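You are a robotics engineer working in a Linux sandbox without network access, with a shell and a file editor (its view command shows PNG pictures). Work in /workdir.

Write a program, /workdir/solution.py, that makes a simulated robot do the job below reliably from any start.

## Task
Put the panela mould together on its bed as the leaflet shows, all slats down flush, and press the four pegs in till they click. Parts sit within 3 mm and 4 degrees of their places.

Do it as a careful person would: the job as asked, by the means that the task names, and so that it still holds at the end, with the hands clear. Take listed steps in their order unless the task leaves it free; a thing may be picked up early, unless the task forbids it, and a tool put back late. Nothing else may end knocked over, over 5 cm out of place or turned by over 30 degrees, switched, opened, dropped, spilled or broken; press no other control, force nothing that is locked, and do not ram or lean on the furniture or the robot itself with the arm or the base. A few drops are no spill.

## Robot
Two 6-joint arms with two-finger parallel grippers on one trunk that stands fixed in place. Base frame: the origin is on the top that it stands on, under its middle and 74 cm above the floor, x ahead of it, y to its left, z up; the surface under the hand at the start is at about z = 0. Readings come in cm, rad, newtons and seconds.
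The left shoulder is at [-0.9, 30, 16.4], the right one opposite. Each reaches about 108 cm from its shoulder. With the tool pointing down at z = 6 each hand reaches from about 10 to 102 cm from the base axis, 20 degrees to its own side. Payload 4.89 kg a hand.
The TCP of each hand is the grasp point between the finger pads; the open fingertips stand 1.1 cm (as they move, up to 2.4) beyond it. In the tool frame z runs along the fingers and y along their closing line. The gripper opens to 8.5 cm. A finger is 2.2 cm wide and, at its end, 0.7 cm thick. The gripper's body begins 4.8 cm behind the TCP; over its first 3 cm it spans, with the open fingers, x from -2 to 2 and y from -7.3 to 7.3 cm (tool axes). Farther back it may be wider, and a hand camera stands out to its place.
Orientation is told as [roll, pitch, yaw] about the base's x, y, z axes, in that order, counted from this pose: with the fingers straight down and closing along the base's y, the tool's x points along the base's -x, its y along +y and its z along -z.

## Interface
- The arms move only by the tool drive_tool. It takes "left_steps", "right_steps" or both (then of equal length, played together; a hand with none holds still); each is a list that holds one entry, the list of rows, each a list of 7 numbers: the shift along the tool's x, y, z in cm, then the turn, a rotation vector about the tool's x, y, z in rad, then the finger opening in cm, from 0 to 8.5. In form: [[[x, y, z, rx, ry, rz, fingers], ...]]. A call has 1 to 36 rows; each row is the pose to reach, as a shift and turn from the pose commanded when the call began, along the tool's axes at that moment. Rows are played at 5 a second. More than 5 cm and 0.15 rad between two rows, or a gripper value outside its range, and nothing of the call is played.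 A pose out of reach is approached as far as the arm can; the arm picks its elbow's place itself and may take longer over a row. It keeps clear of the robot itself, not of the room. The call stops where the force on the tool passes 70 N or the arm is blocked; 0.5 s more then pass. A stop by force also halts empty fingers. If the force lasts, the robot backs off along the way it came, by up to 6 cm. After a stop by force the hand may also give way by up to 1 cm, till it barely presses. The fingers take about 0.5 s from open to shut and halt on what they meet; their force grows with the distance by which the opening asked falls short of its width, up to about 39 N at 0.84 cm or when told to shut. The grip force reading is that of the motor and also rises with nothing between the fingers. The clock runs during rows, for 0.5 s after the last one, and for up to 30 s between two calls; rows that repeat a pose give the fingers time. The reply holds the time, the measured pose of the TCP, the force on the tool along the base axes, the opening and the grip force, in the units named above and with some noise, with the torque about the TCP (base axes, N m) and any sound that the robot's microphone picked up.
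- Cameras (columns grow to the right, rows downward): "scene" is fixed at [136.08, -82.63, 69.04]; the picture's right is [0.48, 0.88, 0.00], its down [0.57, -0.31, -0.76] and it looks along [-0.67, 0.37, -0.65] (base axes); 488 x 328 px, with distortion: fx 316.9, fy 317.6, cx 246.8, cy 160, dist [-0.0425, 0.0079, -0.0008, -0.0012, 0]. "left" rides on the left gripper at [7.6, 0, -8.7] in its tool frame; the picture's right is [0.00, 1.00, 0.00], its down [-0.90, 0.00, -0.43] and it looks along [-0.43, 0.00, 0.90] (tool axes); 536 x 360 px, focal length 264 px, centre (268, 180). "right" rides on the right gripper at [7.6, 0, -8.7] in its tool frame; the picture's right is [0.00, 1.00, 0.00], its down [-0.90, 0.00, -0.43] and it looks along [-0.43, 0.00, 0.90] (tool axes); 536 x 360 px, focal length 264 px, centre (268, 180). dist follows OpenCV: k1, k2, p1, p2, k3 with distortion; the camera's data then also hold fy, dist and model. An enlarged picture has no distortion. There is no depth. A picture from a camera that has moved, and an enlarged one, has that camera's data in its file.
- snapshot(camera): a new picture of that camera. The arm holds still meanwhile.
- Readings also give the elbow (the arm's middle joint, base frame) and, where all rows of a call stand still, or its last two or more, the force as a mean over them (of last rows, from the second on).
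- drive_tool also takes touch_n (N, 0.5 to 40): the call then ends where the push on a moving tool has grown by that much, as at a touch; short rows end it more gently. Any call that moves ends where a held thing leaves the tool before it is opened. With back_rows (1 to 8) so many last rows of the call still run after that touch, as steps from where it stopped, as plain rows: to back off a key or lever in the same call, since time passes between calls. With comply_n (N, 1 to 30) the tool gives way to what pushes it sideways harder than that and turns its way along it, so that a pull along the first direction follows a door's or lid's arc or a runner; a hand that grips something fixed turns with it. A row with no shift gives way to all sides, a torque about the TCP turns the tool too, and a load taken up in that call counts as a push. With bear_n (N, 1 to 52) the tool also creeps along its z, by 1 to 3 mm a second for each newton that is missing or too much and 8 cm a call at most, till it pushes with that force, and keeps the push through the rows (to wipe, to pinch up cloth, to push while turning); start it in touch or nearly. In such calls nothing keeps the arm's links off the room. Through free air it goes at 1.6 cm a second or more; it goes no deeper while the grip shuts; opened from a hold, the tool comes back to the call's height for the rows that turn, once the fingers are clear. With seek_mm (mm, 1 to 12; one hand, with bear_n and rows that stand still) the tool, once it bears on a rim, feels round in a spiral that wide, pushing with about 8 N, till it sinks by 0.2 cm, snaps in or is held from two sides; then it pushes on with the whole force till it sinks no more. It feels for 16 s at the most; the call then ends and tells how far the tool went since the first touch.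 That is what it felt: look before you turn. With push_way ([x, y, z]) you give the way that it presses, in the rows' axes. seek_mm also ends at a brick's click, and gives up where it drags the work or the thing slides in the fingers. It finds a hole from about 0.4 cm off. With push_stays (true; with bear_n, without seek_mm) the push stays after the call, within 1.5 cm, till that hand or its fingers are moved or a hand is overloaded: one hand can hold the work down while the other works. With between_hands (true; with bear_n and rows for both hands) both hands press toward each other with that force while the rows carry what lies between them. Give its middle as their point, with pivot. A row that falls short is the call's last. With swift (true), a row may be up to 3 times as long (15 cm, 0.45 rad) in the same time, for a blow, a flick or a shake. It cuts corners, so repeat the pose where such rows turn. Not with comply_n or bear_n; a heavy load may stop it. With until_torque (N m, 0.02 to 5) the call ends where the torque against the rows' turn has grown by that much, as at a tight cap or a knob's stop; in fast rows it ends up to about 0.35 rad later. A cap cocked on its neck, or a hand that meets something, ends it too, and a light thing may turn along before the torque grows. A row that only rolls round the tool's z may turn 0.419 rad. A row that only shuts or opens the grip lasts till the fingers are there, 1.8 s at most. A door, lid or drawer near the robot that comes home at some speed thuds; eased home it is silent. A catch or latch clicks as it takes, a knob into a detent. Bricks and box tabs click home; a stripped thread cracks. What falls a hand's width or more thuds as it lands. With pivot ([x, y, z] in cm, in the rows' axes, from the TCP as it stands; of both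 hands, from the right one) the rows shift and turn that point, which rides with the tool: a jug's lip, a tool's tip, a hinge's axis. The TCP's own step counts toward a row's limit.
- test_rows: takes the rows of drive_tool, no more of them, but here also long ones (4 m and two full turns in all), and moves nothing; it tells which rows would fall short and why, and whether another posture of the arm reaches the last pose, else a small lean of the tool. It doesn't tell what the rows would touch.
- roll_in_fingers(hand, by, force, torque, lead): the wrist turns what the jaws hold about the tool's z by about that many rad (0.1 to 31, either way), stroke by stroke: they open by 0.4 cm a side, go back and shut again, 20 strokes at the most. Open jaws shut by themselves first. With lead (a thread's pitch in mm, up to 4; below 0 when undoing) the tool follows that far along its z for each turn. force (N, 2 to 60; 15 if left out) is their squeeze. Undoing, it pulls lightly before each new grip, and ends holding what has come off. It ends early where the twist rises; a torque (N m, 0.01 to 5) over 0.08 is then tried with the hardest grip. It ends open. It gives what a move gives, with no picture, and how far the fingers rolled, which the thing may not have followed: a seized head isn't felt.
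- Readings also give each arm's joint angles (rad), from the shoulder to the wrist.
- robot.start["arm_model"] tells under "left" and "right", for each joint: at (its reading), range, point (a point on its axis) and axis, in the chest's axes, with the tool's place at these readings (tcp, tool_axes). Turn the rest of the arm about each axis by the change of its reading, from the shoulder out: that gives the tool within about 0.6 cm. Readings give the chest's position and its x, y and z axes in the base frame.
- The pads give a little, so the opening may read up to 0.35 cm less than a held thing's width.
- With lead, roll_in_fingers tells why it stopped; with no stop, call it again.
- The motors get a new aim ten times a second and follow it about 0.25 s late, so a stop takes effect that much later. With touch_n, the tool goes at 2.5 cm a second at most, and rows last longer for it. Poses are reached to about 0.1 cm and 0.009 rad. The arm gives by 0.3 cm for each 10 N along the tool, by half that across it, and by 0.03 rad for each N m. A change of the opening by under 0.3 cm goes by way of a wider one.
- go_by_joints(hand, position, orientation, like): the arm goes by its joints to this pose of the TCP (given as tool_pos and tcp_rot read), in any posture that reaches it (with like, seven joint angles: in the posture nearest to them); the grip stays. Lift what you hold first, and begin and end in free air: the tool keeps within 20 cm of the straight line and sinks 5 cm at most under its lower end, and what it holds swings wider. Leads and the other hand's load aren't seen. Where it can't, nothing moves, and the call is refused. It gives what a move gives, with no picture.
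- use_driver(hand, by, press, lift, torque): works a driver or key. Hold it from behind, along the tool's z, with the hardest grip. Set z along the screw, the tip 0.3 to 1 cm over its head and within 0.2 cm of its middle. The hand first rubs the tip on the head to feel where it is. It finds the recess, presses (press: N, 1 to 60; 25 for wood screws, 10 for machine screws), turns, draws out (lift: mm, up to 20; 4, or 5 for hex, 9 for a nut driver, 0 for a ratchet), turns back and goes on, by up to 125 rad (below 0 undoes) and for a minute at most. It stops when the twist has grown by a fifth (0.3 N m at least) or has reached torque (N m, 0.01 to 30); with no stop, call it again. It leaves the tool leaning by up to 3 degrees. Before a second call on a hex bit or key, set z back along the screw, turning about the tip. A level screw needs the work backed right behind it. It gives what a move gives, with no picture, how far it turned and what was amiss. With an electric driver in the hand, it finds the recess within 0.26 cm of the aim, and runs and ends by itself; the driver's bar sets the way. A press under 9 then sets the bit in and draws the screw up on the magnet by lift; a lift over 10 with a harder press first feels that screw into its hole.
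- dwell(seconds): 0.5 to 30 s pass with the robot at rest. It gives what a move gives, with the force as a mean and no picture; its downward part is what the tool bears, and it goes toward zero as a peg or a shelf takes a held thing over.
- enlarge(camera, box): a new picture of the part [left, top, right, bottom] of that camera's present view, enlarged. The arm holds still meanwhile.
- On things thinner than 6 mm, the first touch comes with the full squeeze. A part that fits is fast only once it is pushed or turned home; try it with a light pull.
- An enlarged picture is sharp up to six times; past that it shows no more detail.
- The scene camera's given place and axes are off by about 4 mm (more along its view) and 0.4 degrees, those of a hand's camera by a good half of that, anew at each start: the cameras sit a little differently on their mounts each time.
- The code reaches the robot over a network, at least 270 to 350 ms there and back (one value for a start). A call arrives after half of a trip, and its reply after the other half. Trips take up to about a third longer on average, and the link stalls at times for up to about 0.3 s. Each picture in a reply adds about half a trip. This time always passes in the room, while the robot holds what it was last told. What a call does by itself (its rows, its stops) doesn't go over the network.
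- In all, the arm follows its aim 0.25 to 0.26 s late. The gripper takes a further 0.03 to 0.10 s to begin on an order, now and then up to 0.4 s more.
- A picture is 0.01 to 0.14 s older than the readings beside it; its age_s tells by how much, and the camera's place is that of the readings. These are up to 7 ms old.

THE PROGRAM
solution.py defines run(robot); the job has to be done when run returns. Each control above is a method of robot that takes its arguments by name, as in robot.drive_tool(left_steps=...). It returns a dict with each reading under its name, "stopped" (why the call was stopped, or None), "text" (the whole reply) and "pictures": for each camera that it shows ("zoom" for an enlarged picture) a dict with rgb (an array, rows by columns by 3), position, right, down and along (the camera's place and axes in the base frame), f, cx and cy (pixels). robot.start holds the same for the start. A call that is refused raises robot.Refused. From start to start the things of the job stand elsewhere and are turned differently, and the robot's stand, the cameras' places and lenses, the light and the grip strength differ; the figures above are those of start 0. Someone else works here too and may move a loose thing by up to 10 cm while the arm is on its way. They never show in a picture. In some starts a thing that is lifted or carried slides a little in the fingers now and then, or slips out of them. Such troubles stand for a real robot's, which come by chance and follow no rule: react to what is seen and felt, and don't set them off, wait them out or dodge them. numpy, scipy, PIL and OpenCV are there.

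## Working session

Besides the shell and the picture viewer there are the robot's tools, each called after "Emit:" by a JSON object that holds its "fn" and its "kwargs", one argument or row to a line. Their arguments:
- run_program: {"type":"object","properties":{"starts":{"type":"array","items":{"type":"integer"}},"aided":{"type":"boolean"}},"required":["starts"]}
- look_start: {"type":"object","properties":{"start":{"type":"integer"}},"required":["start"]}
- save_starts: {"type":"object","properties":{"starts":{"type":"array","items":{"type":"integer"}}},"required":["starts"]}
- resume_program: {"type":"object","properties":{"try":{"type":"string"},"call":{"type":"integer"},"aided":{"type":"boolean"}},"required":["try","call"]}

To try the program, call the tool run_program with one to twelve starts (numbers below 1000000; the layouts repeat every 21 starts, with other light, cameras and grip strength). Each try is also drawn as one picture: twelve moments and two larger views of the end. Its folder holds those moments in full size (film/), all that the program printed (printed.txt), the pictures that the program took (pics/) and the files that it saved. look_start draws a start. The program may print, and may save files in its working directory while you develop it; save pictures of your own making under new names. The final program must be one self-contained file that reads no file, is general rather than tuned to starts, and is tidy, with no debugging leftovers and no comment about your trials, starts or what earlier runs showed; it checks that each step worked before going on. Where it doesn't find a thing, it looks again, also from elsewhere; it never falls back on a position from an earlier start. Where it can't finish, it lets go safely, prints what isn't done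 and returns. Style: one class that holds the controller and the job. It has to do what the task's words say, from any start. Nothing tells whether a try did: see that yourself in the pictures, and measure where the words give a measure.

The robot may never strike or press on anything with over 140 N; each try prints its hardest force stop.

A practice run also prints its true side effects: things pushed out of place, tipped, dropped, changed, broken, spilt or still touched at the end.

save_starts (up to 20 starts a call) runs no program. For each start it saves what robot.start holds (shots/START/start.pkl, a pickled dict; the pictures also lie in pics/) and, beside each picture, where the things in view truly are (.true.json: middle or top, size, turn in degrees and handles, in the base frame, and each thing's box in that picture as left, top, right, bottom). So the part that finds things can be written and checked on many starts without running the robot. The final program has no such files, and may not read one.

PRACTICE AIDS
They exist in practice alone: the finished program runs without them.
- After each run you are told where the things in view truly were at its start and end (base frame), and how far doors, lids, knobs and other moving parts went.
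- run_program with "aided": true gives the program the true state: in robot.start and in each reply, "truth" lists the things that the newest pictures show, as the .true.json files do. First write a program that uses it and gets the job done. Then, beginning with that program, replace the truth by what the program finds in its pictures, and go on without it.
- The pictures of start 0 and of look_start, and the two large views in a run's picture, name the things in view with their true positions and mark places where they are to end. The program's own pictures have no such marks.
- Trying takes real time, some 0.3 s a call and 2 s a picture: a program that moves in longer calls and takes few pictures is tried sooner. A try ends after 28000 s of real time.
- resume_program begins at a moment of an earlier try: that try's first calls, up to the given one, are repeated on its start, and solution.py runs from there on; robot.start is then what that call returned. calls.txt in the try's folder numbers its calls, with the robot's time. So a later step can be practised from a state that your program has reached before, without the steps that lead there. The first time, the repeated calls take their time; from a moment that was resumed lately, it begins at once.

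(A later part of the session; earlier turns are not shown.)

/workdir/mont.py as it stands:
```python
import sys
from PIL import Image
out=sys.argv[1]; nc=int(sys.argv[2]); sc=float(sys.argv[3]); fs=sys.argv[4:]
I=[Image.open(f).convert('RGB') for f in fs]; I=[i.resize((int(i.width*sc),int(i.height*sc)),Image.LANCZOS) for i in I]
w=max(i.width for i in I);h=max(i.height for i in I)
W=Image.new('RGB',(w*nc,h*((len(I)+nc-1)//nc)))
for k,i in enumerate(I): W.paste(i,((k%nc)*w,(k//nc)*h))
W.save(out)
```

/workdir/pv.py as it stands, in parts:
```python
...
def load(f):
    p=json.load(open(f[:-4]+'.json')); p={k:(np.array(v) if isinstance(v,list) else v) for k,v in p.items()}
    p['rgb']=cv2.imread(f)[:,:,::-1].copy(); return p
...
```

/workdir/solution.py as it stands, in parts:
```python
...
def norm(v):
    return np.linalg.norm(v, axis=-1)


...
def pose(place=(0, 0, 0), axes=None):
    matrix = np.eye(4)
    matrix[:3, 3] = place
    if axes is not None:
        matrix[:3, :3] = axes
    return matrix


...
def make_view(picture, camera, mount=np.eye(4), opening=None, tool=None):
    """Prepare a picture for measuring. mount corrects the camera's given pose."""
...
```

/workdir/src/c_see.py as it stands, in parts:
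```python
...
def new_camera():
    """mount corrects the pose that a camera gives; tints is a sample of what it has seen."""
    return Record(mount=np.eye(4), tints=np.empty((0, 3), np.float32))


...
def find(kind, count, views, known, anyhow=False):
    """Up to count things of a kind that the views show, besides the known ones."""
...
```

```bash
cd /workdir && cat src/d_arm.py dev.py xp.py exp1.py mkx.sh t4.py
```

```text
# ---------------------------------------------------------------- the arms
# The figures are those of the right arm; the left one is its mirror image.

SHOULDER = np.array([6.0, -42.0, 16.4])
UPPER_ARM, FOREARM, UPPER_ARM_SIDE, WRIST_SIDE, WRIST_DROP, HAND_LENGTH = 42.5, 39.2, 13.8, 13.4, 10.0, 24.2
JOINT_RANGES = np.array([(-2.9, 2.9), (-1.6, 1.9), (0.3, 2.8), (-1.05, 4.65), (0.35, 2.8), (-2.95, 2.95)])
MIRROR = {"right": np.array([1, 1, 1]), "left": np.array([1, -1, 1])}
ARM_RADIUS = 6.0


def arm_at(hand, tools):
    """For each pose of the tool: the joint angles, and points along the middle of the arm."""
    x, y, z, place = np.moveaxis(tools[:, :3] * MIRROR[hand][:, None], 2, 0)
    wrist = place - HAND_LENGTH * z - SHOULDER
    pan = np.arctan2(wrist[:, 1], wrist[:, 0]) - np.arcsin(WRIST_SIDE / np.maximum(norm(wrist[:, :2]), WRIST_SIDE))
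    ahead = np.stack([np.cos(pan), np.sin(pan), 0 * pan], axis=1)
    side = np.cross(Z, ahead)
    drop = unit(np.cross(z, side))
    out, up = dot(wrist - WRIST_DROP * drop, ahead), (wrist - WRIST_DROP * drop)[:, 2]
    bend = np.arccos(np.clip((out ** 2 + up ** 2 - UPPER_ARM ** 2 - FOREARM ** 2) / (2 * UPPER_ARM * FOREARM), -1, 1))
    lift = np.arctan2(out, up) - np.arctan2(FOREARM * np.sin(bend), UPPER_ARM + FOREARM * np.cos(bend))
    nod = wrap(lift + bend + np.pi / 2 - np.arctan2(dot(drop, ahead), drop[:, 2]) - 1.8) + 1.8
    roll = np.arctan2(MIRROR[hand][1] * dot(drop, y), -dot(drop, x))
    joints = np.stack([pan, lift, bend, nod, np.arccos(np.clip(dot(z, side), -1, 1)), roll], axis=1)
    elbow = UPPER_ARM * (np.sin(lift)[:, None] * ahead + np.cos(lift)[:, None] * Z)
    knuckle = wrist - WRIST_DROP * drop
    chain = [UPPER_ARM_SIDE * side, elbow + UPPER_ARM_SIDE * side, elbow, knuckle - WRIST_SIDE * side, knuckle,
             wrist, wrist + 9 * z]
    spine = [a + share * (b - a) for a, b, count in zip(chain, chain[1:], (9, 3, 10, 3, 3, 3))
             for share in np.arange(1, count + 1) / count]
    return joints, (np.stack(spine, axis=1) + SHOULDER) * MIRROR[hand]


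def within_range(joints):
    return ((joints > JOINT_RANGES[:, 0]) & (joints < JOINT_RANGES[:, 1])).all(axis=-1)


def reachable(hand, tools):
    return within_range(arm_at(hand, tools)[0])


def stance(hand, tool):
    """A pose as place, lean and yaw, with the yaw counted on as far as the wrist is wound."""
    lean = turn_of(turn_onto(-Z, tool[:3, 2]))
    yaw = heading((turn(-lean) @ tool[:3, :3] @ DOWN)[:, 0])
    joints = arm_at(hand, tool[None])[0][0]
    wound = MIRROR[hand][1] * (joints[0] - joints[5])
    return np.array([*tool[:3, 3], *lean[:2], wound + wrap(yaw - wound)])


def path_through(hand, tools, step=3.5):
    """Poses along straight lines through the given ones, close enough together to be rows."""
    keys = [stance(hand, tool) for tool in tools]
    stances = []
    for a, b in zip(keys, keys[1:]):
        rows = max(norm(b[:3] - a[:3]) / step, (norm(b[3:5] - a[3:5]) + abs(b[5] - a[5])) / 0.135)
        stances += list(np.linspace(a, b, int(rows) + 2)[1:])
    stances = np.array(stances)
    turns = Rotation.from_rotvec(stances[:, 3:] * (1, 1, 0)) * Rotation.from_rotvec(stances[:, 3:] * Z)
    return stacked(stances[:, :3], turns.as_matrix() @ DOWN)


def looking_at(target, away, bearing, dip):
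    """The tool's pose that has its camera look at target from that far away."""
    along = np.array([np.cos(bearing) * np.cos(dip), np.sin(bearing) * np.cos(dip), -np.sin(dip)])
    right = np.array([-np.sin(bearing), np.cos(bearing), 0])
    return pose(target - away * along, np.array([right, np.cross(along, right), along]).T) @ inverse(CAMERA)
import json,glob,os,time,sys
for _f in sorted(glob.glob('/workdir/src/[a-e]_*.py')): exec(compile(open(_f).read(),_f,'exec'))
np.set_printoptions(precision=3,suppress=True,linewidth=160)
from pv import load,save,ortho
def pic(v): return dict(position=v.pose[:3,3],right=v.pose[:3,0],down=v.pose[:3,1],along=v.pose[:3,2],f=v.f,cx=v.centre[0]+.5,cy=v.centre[1]+.5,rgb=v.rgb)
def views_of(d,pat='*[te].png',opening=8.5,cam=None):
    cam=cam or new_camera()
    return [make_view(load(f),cam,opening=opening) for f in sorted(glob.glob(f'{d}/pics/{pat}')) if not os.path.basename(f).startswith('000')]
NAMES={'panela mould bed':'bed','long slat board':'rack','cross slat board':'board','mould leaflet':'leaflet','locking peg':'peg'}
def truth(s): 
    T=json.load(open(f'/workdir/data/{s}/truth.json'))
    for t in T: t['kind']=NAMES.get(t['name'],t['name'])
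    return [t for t in T if 'yaw' in t]
def fixture(t):
    c=np.array(t['centre'])*(1,1,0); y=t['yaw']*DEG
    if t['kind']=='bed': return pose(c,turn(y*Z))
    if t['kind']=='leaflet': return pose(c,turn(y*Z))@pose((0,-9.65,0))
    return pose(c,turn((y-np.pi/2)*Z))
def draw(v,things,k=2,col=(0,255,0)):
    I=cv2.resize(v.rgb,None,fx=k,fy=k,interpolation=cv2.INTER_CUBIC)
    c,_=cv2.findContours(cv2.resize(v.clear,None,fx=k,fy=k),0,1); cv2.drawContours(I,c,-1,(0,0,255))
    for t in things:
        s=seen_edges(v,t.kind,t.pose,solid_of(o for o in things if o is not t))
        for p in project(v,carry(t.pose,s[:,0])):
            cv2.circle(I,tuple(np.rint(((p+.5)*k-.5)*16).astype(int)),12,getattr(t,'col',col),-1,cv2.LINE_AA,4)
    return I
def grid(L,nc):
    h=max(i.shape[0] for i in L);w=max(i.shape[1] for i in L);W=np.zeros((h*((len(L)+nc-1)//nc),w*nc,3),np.uint8)
    for k,i in enumerate(L): W[(k//nc)*h:(k//nc)*h+i.shape[0],(k%nc)*w:(k%nc)*w+i.shape[1]]=i
    return W
class XP:
    def __init__(s,robot):
        s.robot=robot; s.state=dict(robot.start); s.opening={'left':8.5,'right':8.5}
    def call(s,control,**k):
        r=getattr(s.robot,control)(**k); s.state.update(r); return r
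    def tool(s,h='right'):
        return pose(s.state[h+'_tool_pos'],Rotation.from_euler('xyz',s.state[h+'_tcp_rot']).as_matrix()@DOWN)
    def drive(s,tools,h='right',opening=None,step=3.5,rest=1,**k):
        if opening is not None: s.opening[h]=opening
        base=s.tool(h); path=list(path_through(h,[base]+list(tools),step)); path+=[path[-1]]*rest
        while path:
            c,path=path[:36],path[36:]
            rows=[[*map(float,(inverse(base)@t)[:3,3]),*map(float,turn_of(inverse(base)@t)),s.opening[h]] for t in c]
            r=s.call('drive_tool',**{h+'_steps':[rows]},**k); base=c[-1]
            if r['stopped']: print('   STOP',r['stopped']); break
        return r
    def grip(s,w,h='right'):
        s.opening[h]=w
        return s.call('drive_tool',**{h+'_steps':[[[0,0,0,0,0,0,w]]*2]})
    def say(s,tag,want=None,h='right'):
        t=s.tool(h); print(tag,'t',s.state['time_s'],'pos',np.round(t[:3,3],2),'' if want is None else ('err',np.round(t[:3,3]-want[:3,3],2).tolist(),np.round(turn_of(t@inverse(want))/DEG,2).tolist()),'F',s.state[h+'_ft_force'],'w',s.state[h+'_gripper_width'],s.state[h+'_grip_force'],[l for l in s.state['text'].split('\n') if 'sound' in l.lower() or 'click' in l.lower() or 'hear' in l.lower()])
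def grasp_top(s_,pitch,depth,flip,opening):
    ax=turn(pitch*Y)@(turn(np.pi*Z) if flip else np.eye(3))@DOWN
    tip=fingertip(opening); z=1.8-depth+1.1*abs(np.sin(pitch))
    return pose(np.array([s_,0,z])-tip*ax[:,2],ax)
def run(robot):
    b=XP(robot); up=lambda T,z:shifted(T,(0,0,z))
    P={}
    for k,p in GT: P.setdefault(k,[]).append(np.array(p))
    bed=P['bed'][0]
    b.drive([pose((38,38,36),DOWN)],'left')
    hub=pose((66,-42,25),turn(-.8*Z)@DOWN); b.drive([hub])
    def best(part,G,goal):
        C=[]
        for g,cost in G:
            for fl in (0,np.pi):
                T=np.array([part@g,up(part@g,10),goal@pose(axes=turn(fl*Z))@g])
                if reachable('right',T).all(): C.append((cost+.1*np.abs(arm_at('right',T)[0][:,5]).max(),g,T[0],T[2]))
        return min(C,key=lambda c:c[0])[1:]
    jobs=[('long slat',i,pose((0,y,5)),) for i,y in zip((2,1,0),LONG_AT)]+[('cross slat',i,pose((x,0,5),turn(np.pi/2*Z))) for i,x in enumerate(CROSS_AT)]+[('end beam',i,pose((x,0,5),turn(np.pi/2*Z))) for i,x in enumerate(BEAM_AT)]
    for k,i,goal in jobs:
        th=SHAPES[k].half[1]*2
        G=[(grasp_top(s_,p*DEG,2.8 if k=='long slat' else 1.9,f,th),abs(p)/15) for s_ in ((0,) if k=='long slat' else (-3.1,3.1)) for p in (0,-15,15,-30,30,-45,45) for f in (0,1)]
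        g,A,B=best(P[k][i],G,bed@goal)
        b.drive([up(A,10)],opening=th+1.6); b.drive([A],step=2,touch_n=8); b.say(k+' at',A); b.grip(0); b.say(' grip',A)
        b.drive([up(A,10)],step=2); b.say(' lifted'); b.drive([up(B,10),up(B,4.5)]); b.say(' above',up(B,4.5))
        robot.snapshot(camera='right')
        b.drive([up(B,4.5)]); b.say(' above',up(B,4.5))
        b.drive([up(B,-.3)],step=1,touch_n=8); b.say(' down',B)
        b.grip(th+1.2); b.say(' open',B); b.drive([up(B,10)],step=2)
    robot.snapshot(camera='right')
    for p,(x,y) in zip(P['peg'],product(BEAM_AT,HOLE_AT)):
        ax=turn((-45 if p[1,3]>-50 else -135)*DEG*Z)@DOWN
        A=pose(p[:3,3]+(0,0,fingertip(2)-1.2),ax); B=pose(carry(bed,(x,y,7.8+fingertip(2)-1.2)),ax)
        b.drive([pose((*b.tool()[:2,3],20),b.tool()[:3,:3]),up(A,12),up(A,5)],opening=4); b.drive([A],step=2); b.say('peg at',A); b.grip(0); b.say(' grip',A)
        b.drive([up(A,10),up(B,9),up(B,6)],step=2); b.drive([up(B,6)]); b.say(' above',up(B,6)); robot.snapshot(camera='right')
        b.drive([up(B,1)],step=1,touch_n=6); b.say(' down',B)
        b.grip(4); b.drive([up(B,8)]); robot.snapshot(camera='right'); b.grip(0)
        C=pose(carry(bed,(x,y,8.8+fingertip(0))),ax)
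        b.drive([up(C,-.3)],step=1,touch_n=3); b.say(' touch',C)
        for n in (8,15,25,35):
            r=b.drive([b.tool()],rest=4,bear_n=n); b.say(' bear %d'%n,C)
        print(r['text'])
        b.drive([up(C,8)])
    b.drive([looking_at(bed[:3,3],32,-45*DEG,70*DEG)],opening=8.5); robot.snapshot(camera='right')
#!/bin/bash
# mkx.sh layout experiment.py
(cat src/[a-e]_*.py xp.py; python -c "
import pickle,numpy as np
G=pickle.load(open('gt.pkl','rb'))[$1]
print('MOUNT=np.array(%r)'%G[0].tolist())
print('GT=%r'%[(k,(t if abs(t[2,2])>.9999 else p).round(5).tolist()) for k,p,t in G[1]])"; cat $2) > solution.py
from dev import *
import pickle
G=pickle.load(open('gt.pkl','rb'))
def err(kind,p,s):
    E=[]
    for k,q,t in G[s][1]:
        if k==kind:
            e=norm(p[:3,3]-q[:3,3]); a=np.arccos(np.clip(p[:3,2]@q[:3,2],-1,1))/DEG
            if kind=='peg' and a>150 and norm(middle_of(k,p)-middle_of(k,q))<.8: e,a=0,0
            if kind!='peg': a=max(a,np.arccos(np.clip(abs(p[:3,0]@q[:3,0]),-1,1))/DEG)
            E.append((e,a))
    return min(E)
for s in map(int,sys.argv[1:]):
    cam=new_camera();V=views_of(f'data/{s}','*right.png',cam=cam); known=[]; out=[]
    for kind in ('bed','rack','leaflet','end beam','cross slat','board','long slat','peg'):
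        t0=time.time(); LOG.clear(); F=find(kind,PARTS.get(kind,1),V,known); known+=F
        if kind=='bed': calibrate(cam,F,V+views_of(f'data/{s}','*zoom.png',cam=cam))
        r=[]
        for k,sc,p in [(l.kind,l.score,l.pose) for l in LOG]:
            e,a=err(k,p,s); acc=any(f.score==sc for f in F); ok=e<(.9 if k!='leaflet' else 2) and a<(8 if k=='peg' else 5)
            r.append('%s%.2f%s'%('' if acc else '-',sc,'' if ok else '!(%.1f,%.0f)'%(e,a) if acc or e<2 else 'x'))
        out.append('%s[%.0fs] %s%s'%(kind[:4],time.time()-t0,' '.join(r),'' if len(F)==PARTS.get(kind,1) else ' MISSING'))
    print(s,' | '.join(out),flush=True)
```

View /workdir/start0/pics/000_scene.png

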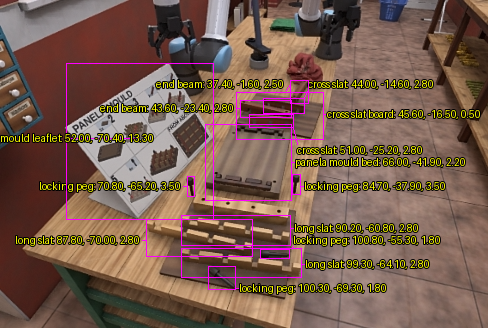

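View /workdir/v/plan0.png

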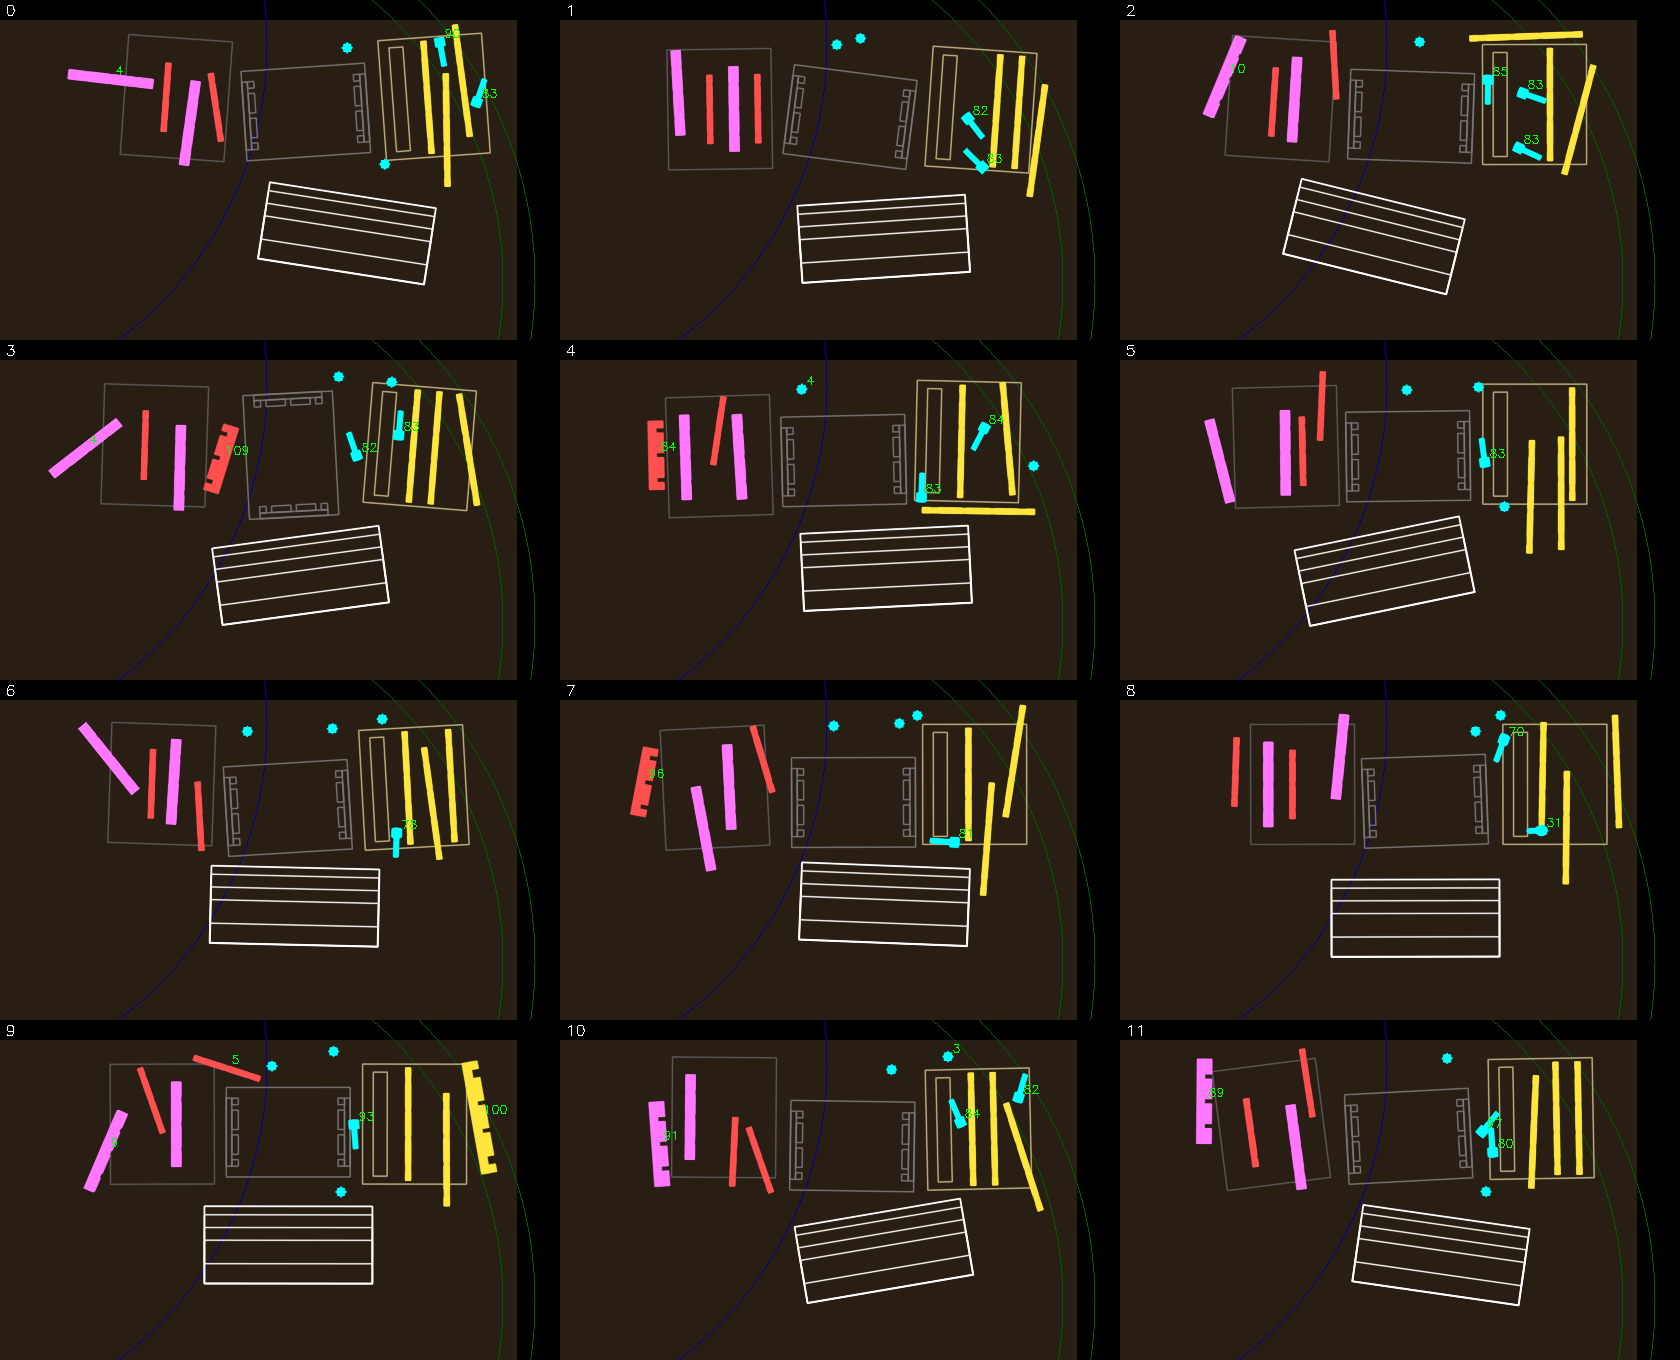

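View /workdir/v/plan1.png

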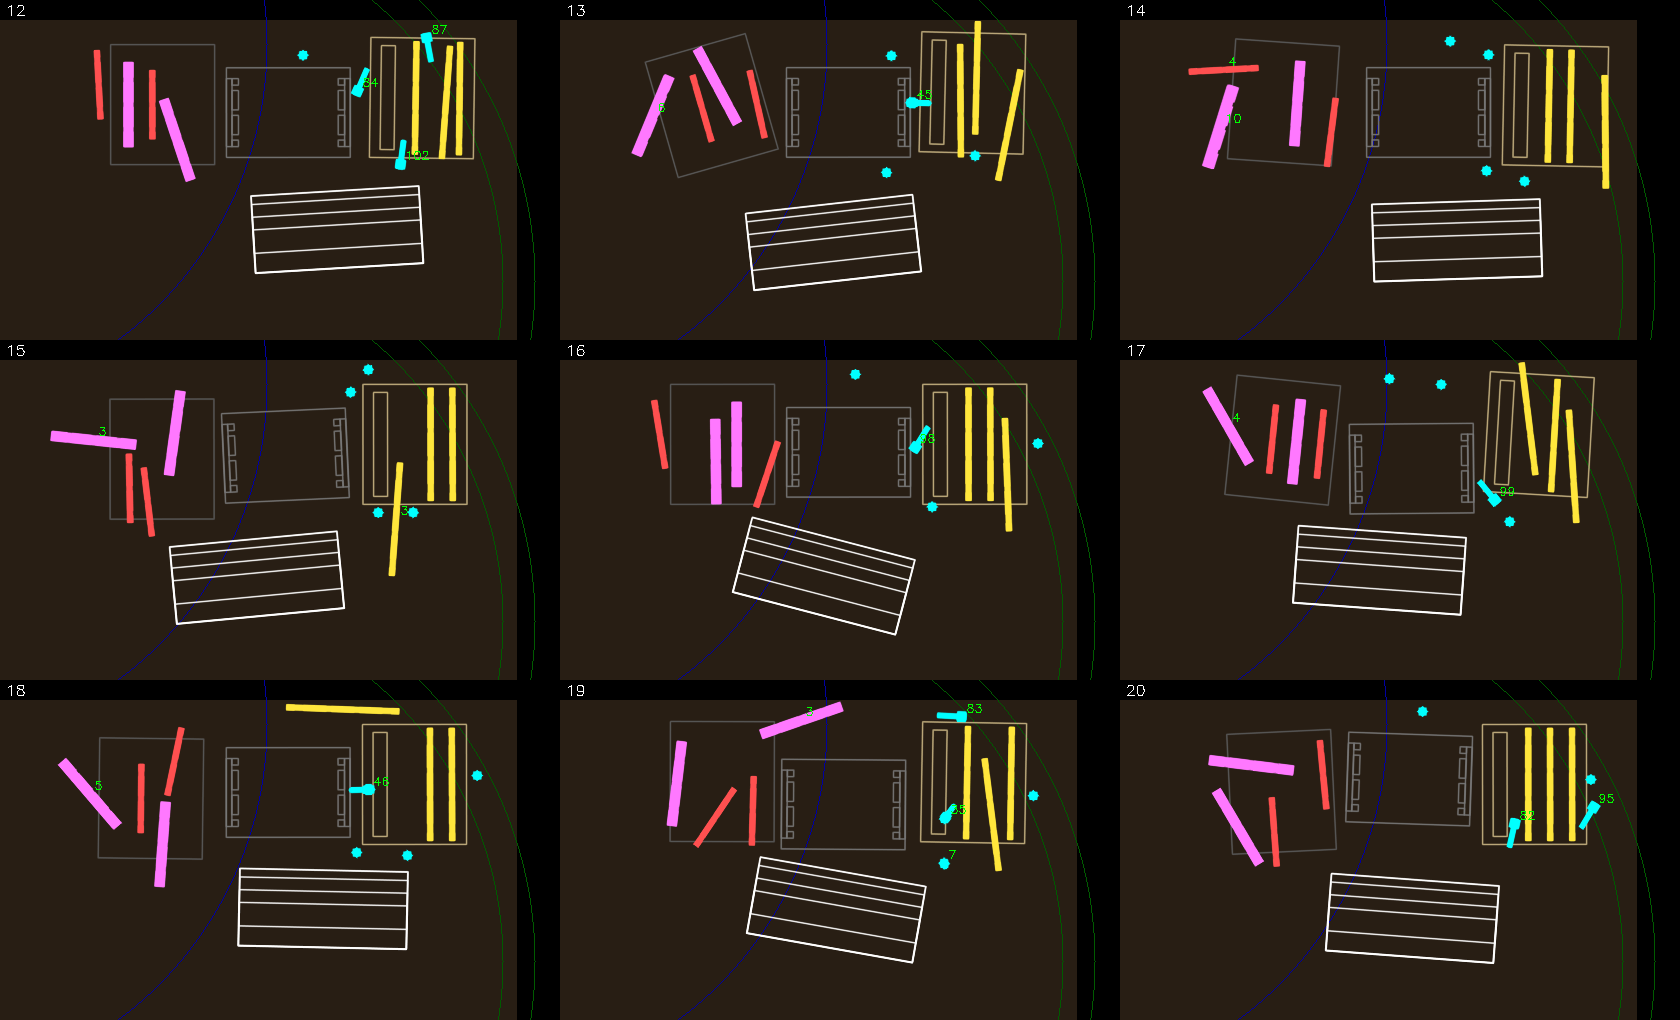

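```bash
cd /workdir && python -c "
import json,numpy as np,glob
for s in range(21):
    j=json.load(open(glob.glob(f'shots/{s}/pics/*scene.json')[0])); 
    print(s,{k:(np.round(v,2).tolist()) for k,v in j.items() if k in('position','along','f')})
print(j)
"; python mont.py v/m.png 4 0.85 shots/{1,2,3,5,8,9,13,15,17,18,19,20}/pics/*scene.png; cat pv.py | head -20; cat runs/010_start14/calls.txt | head -8; ls runs/010_start14 runs/010_start14/film
```

```text
0 {'position': [136.08, -82.63, 69.04], 'along': [-0.67, 0.37, -0.65], 'f': 316.9}
1 {'position': [176.88, -55.77, 100.85], 'along': [-0.77, 0.09, -0.63], 'f': 426.6}
2 {'position': [125.06, -57.78, 98.85], 'along': [-0.51, 0.15, -0.85], 'f': 314.7}
3 {'position': [148.98, -18.37, 68.52], 'along': [-0.8, -0.19, -0.57], 'f': 378.1}
4 {'position': [156.89, -48.31, 111.83], 'along': [-0.65, 0.07, -0.76], 'f': 426.6}
5 {'position': [149.59, -21.28, 73.94], 'along': [-0.79, -0.16, -0.6], 'f': 425.2}
6 {'position': [125.29, -53.94, 92.46], 'along': [-0.55, 0.15, -0.82], 'f': 316.4}
7 {'position': [192.11, -63.08, 134.43], 'along': [-0.7, 0.14, -0.7], 'f': 426.6}
8 {'position': [145.72, -57.52, 76.88], 'along': [-0.69, 0.13, -0.71], 'f': 307.9}
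9 {'position': [160.65, -51.15, 117.78], 'along': [-0.62, 0.09, -0.78], 'f': 426.6}
10 {'position': [143.56, -44.56, 89.72], 'along': [-0.67, -0.03, -0.74], 'f': 395.4}
11 {'position': [147.57, -52.39, 120.19], 'along': [-0.57, 0.11, -0.81], 'f': 400.6}
12 {'position': [144.68, -39.24, 77.73], 'along': [-0.74, 0.01, -0.67], 'f': 342.1}
13 {'position': [165.09, -43.65, 101.25], 'along': [-0.74, 0.04, -0.67], 'f': 426.6}
14 {'position': [138.74, -47.7, 94.17], 'along': [-0.6, 0.09, -0.8], 'f': 367.8}
15 {'position': [141.97, -36.57, 67.81], 'along': [-0.79, -0.04, -0.62], 'f': 338.1}
16 {'position': [69.03, 46.19, 67.12], 'along': [-0.08, -0.8, -0.59], 'f': 360.1}
17 {'position': [120.54, -57.02, 99.58], 'along': [-0.47, 0.21, -0.85], 'f': 321.0}
18 {'position': [36.96, 73.66, 102.63], 'along': [0.23, -0.71, -0.66], 'f': 413.2}
19 {'position': [55.98, 27.43, 85.3], 'along': [0.1, -0.62, -0.78], 'f': 294.5}
20 {'position': [122.05, -72.01, 88.66], 'along': [-0.53, 0.31, -0.79], 'f': 289.3}
{'position': [122.05, -72.01, 88.66], 'right': [0.5079, 0.8614, 0.0], 'down': [0.6766, -0.3989, -0.6189], 'along': [-0.5331, 0.3143, -0.7855], 'f': 289.3, 'cx': 246.8, 'cy': 160.0, 'fy': 289.9, 'dist': [-0.0425, 0.0079, -0.0008, -0.0012, 0], 'model': 'radial', 'age_s': 0.046}
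import numpy as np, json, cv2, glob
def load(f):
    p=json.load(open(f[:-4]+'.json')); p={k:(np.array(v) if isinstance(v,list) else v) for k,v in p.items()}
    p['rgb']=cv2.imread(f)[:,:,::-1].copy(); return p
def proj(p,X):
    d=np.asarray(X)-p['position']; z=d@p['along']; x=d@p['right']/z; y=d@p['down']/z
    if 'dist' in p:
        k1,k2,p1,p2,k3=p['dist']; r=x*x+y*y; s=1+k1*r+k2*r*r+k3*r**3
        x,y=x*s+2*p1*x*y+p2*(r+2*x*x),y*s+p1*(r+2*y*y)+2*p2*x*y
    return np.stack([p['f']*x+p['cx'],p.get('fy',p['f'])*y+p['cy']],-1)
def ray(p,u,v):
    d=p['along']+(u-p['cx'])/p['f']*p['right']+(v-p['cy'])/p['f']*p['down']; return d/np.linalg.norm(d)
def hit(p,u,v,z):
    d=ray(p,u,v); return p['position']+d*(z-p['position'][2])/d[2]
def tri(L):
    A=np.zeros((3,3));b=np.zeros(3)
    for p,u,v in L:
        d=ray(p,u,v);M=np.eye(3)-np.outer(d,d);A+=M;b+=M@p['position']
    return np.linalg.solve(A,b)
def ortho(p,o,U,V,ur,vr,s=40,grid=True):
1 3.3 s drive_tool
2 6.2 s drive_tool
3 9.8 s drive_tool
4 14.7 s drive_tool
5 16.3 s drive_tool
6 18.6 s drive_tool
7 22.5 s drive_tool
8 23.0 s snapshot
runs/010_start14:
calls.txt
film
film.png
pics
printed.txt
solution.py

runs/010_start14/film:
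00_0s.png
01_23s.png
02_49s.png
03_68s.png
04_88s.png
05_107s.png
06_135s.png
07_160s.png
08_193s.png
09_230s.png
10_286s.png
11_334s.png
```

View /workdir/v/m.png

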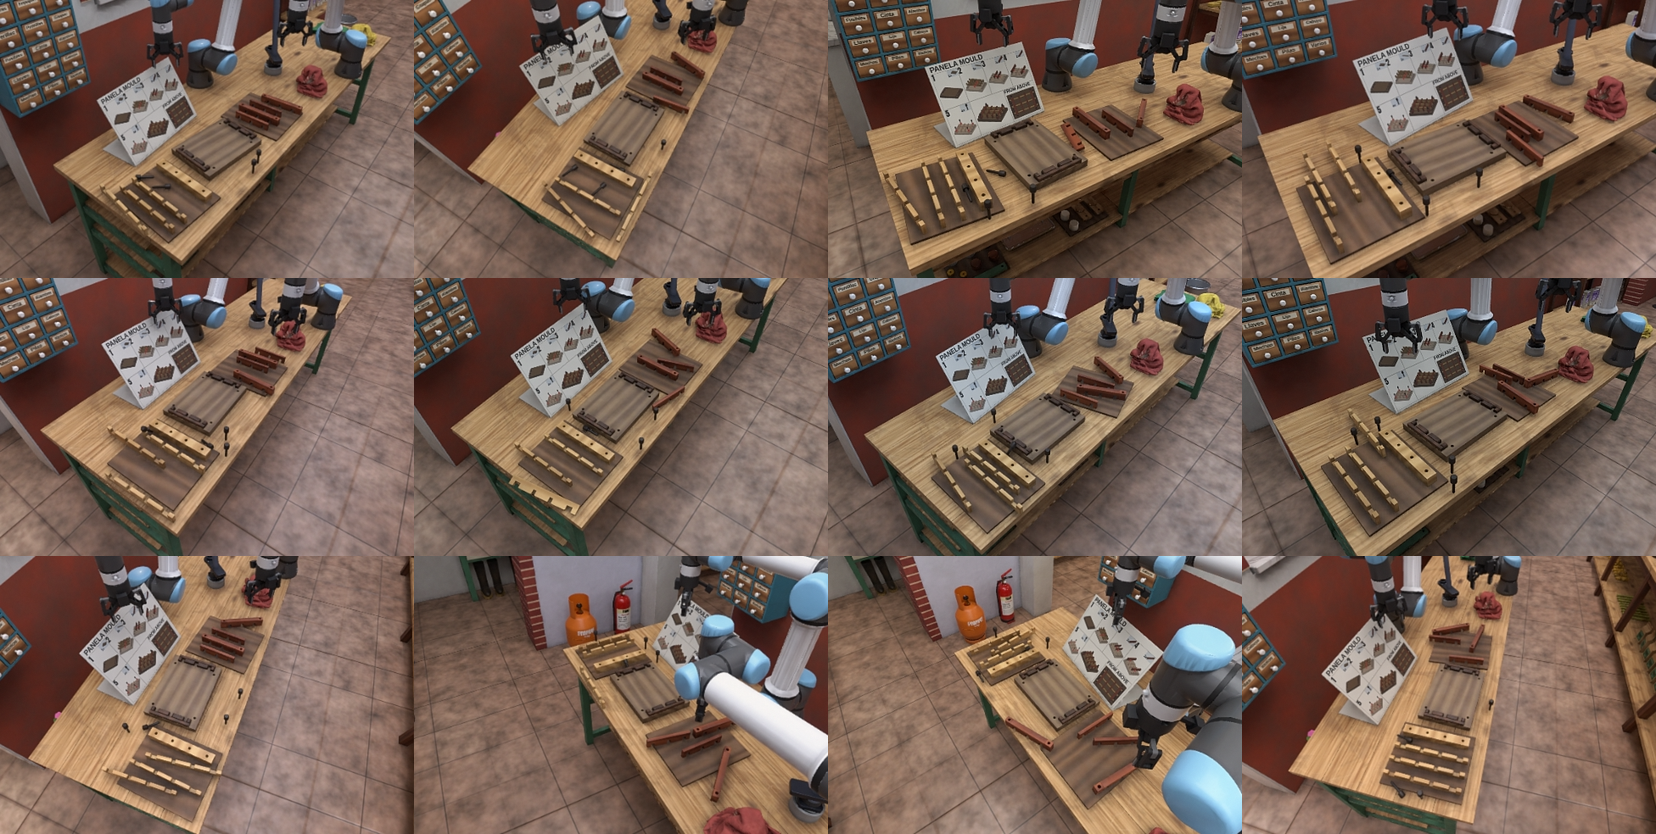

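```bash
cd /workdir && export OMP_NUM_THREADS=1 OPENBLAS_NUM_THREADS=1 && ls data/0/pics | head -30 | tr '\n' ' '; cat data/0/pics/*zoom.json | head -c 700; echo; python -c "
import cv2,glob
print({cv2.imread(f).shape for f in glob.glob('runs/*/pics/*zoom.png')})"; grep -h enlarge runs/00*/solution.py | sort | uniq -c
cat > t10.py <<'E'
from dev import *
import pickle
G=pickle.load(open('gt.pkl','rb'))
for s in map(int,sys.argv[1:]):
    st=pickle.load(open(f'shots/{s}/start.pkl','rb'))
    V=[make_view(p,new_camera(),None if n=='scene' else 8.5) for n,p in st['pictures'].items()]
    known=[];out=[]
    for kind in ('leaflet','bed','rack','board'):
        LOG.clear();F=find(kind,1,V,known);known+=F
        q=[p for k,p,t in G[s][1] if k==kind][0]
        out.append('%s %s'%(kind,'%.2f e%.1f'%(F[0].score,norm(F[0].pose[:3,3]-q[:3,3])) if F else 'none'))
    print(s,out,flush=True)
E
(python t10.py $(seq 0 10) > o1.txt & python t10.py $(seq 11 20) > o2.txt; wait); cat o1.txt o2.txt
```

```text
000_left.json 000_left.png 000_right.json 000_right.png 000_scene.json 000_scene.png 005_right.json 005_right.png 007_right.json 007_right.png 010_right.json 010_right.png 012_right.json 012_right.png 013_scene.json 013_scene.png 015_right.json 015_right.png 017_right.json 017_right.png 020_right.json 020_right.png 022_right.json 022_right.png 025_zoom.json 025_zoom.png 027_zoom.json 027_zoom.png 031_zoom.json 031_zoom.png {"position": [53.61, -29.4, 33.4], "right": [0.7084, 0.7057, 0.0059], "down": [0.6081, -0.6147, 0.5022], "along": [0.3581, -0.3522, -0.8647], "f": 422.2, "cx": 268.8, "cy": 212.8, "age_s": 0.026}{"position": [59.75, -48.09, 35.1], "right": [-0.7099, 0.7043, 0.0055], "down": [0.6813, 0.6847, 0.2587], "along": [0.1785, 0.1874, -0.9659], "f": 422.2, "cx": 268.8, "cy":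 212.8, "age_s": 0.033}{"position": [72.33, -35.65, 34.91], "right": [0.7072, -0.707, 0.0008], "down": [-0.683, -0.683, 0.2588], "along": [-0.1825, -0.1837, -0.9659], "f": 422.2, "cx": 268.8, "cy": 212.8, "age_s": 0.033}
{(327, 488, 3), (360, 536, 3)}
     27             s.r.enlarge(camera=h,box=[int(x-268/k),int(y-180/k),int(x+268/k),int(y+180/k)])
      1         robot.enlarge(camera='left',box=[178,110,358,230])
      1         robot.enlarge(camera='right',box=bx)
      1     r=robot.enlarge(camera='scene',box=[110,45,260,175]); print(r['text'],r.keys(),{k:v for k,v in r['pictures']['zoom'].items() if k!='rgb'},r['pictures']['zoom']['rgb'].shape)
      1     robot.enlarge(camera='left',box=[178,110,358,230])
0 ['leaflet 0.59 e0.3', 'bed 0.38 e0.4', 'rack none', 'board 0.36 e64.4']
1 ['leaflet 0.47 e0.8', 'bed 0.34 e0.2', 'rack 0.45 e0.3', 'board none']
2 ['leaflet 0.41 e1.4', 'bed 0.40 e0.2', 'rack 0.44 e0.3', 'board 0.34 e81.8']
3 ['leaflet 0.43 e0.4', 'bed none', 'rack 0.44 e0.4', 'board none']
4 ['leaflet 0.50 e0.5', 'bed 0.37 e0.4', 'rack 0.49 e0.5', 'board 0.34 e0.4']
5 ['leaflet 0.41 e1.4', 'bed 0.31 e0.2', 'rack 0.34 e1.2', 'board none']
6 ['leaflet 0.41 e1.5', 'bed 0.37 e0.1', 'rack 0.48 e0.5', 'board none']
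7 ['leaflet 0.50 e1.0', 'bed 0.34 e0.2', 'rack 0.43 e0.4', 'board none']
8 ['leaflet 0.59 e0.6', 'bed none', 'rack 0.46 e0.7', 'board none']
9 ['leaflet 0.55 e1.2', 'bed 0.42 e0.3', 'rack 0.44 e0.5', 'board 0.34 e0.3']
10 ['leaflet 0.48 e1.6', 'bed 0.37 e0.2', 'rack 0.48 e1.4', 'board none']
11 ['leaflet 0.50 e1.4', 'bed 0.40 e0.1', 'rack 0.36 e0.2', 'board none']
12 ['leaflet 0.39 e0.9', 'bed 0.43 e0.2', 'rack 0.44 e0.4', 'board none']
13 ['leaflet 0.39 e0.9', 'bed 0.41 e0.5', 'rack 0.49 e0.4', 'board none']
14 ['leaflet 0.56 e1.1', 'bed 0.42 e0.2', 'rack 0.54 e0.1', 'board none']
15 ['leaflet 0.46 e1.1', 'bed 0.47 e0.0', 'rack 0.58 e0.2', 'board none']
16 ['leaflet 0.35 e0.6', 'bed 0.34 e0.6', 'rack 0.52 e0.6', 'board none']
17 ['leaflet 0.43 e0.3', 'bed none', 'rack 0.42 e0.9', 'board none']
18 ['leaflet none', 'bed 0.31 e0.3', 'rack 0.37 e0.2', 'board none']
19 ['leaflet 0.51 e1.2', 'bed 0.42 e0.1', 'rack 0.43 e0.2', 'board 0.45 e55.0']
20 ['leaflet 0.41 e1.8', 'bed 0.37 e0.3', 'rack 0.51 e0.5', 'board none']
```

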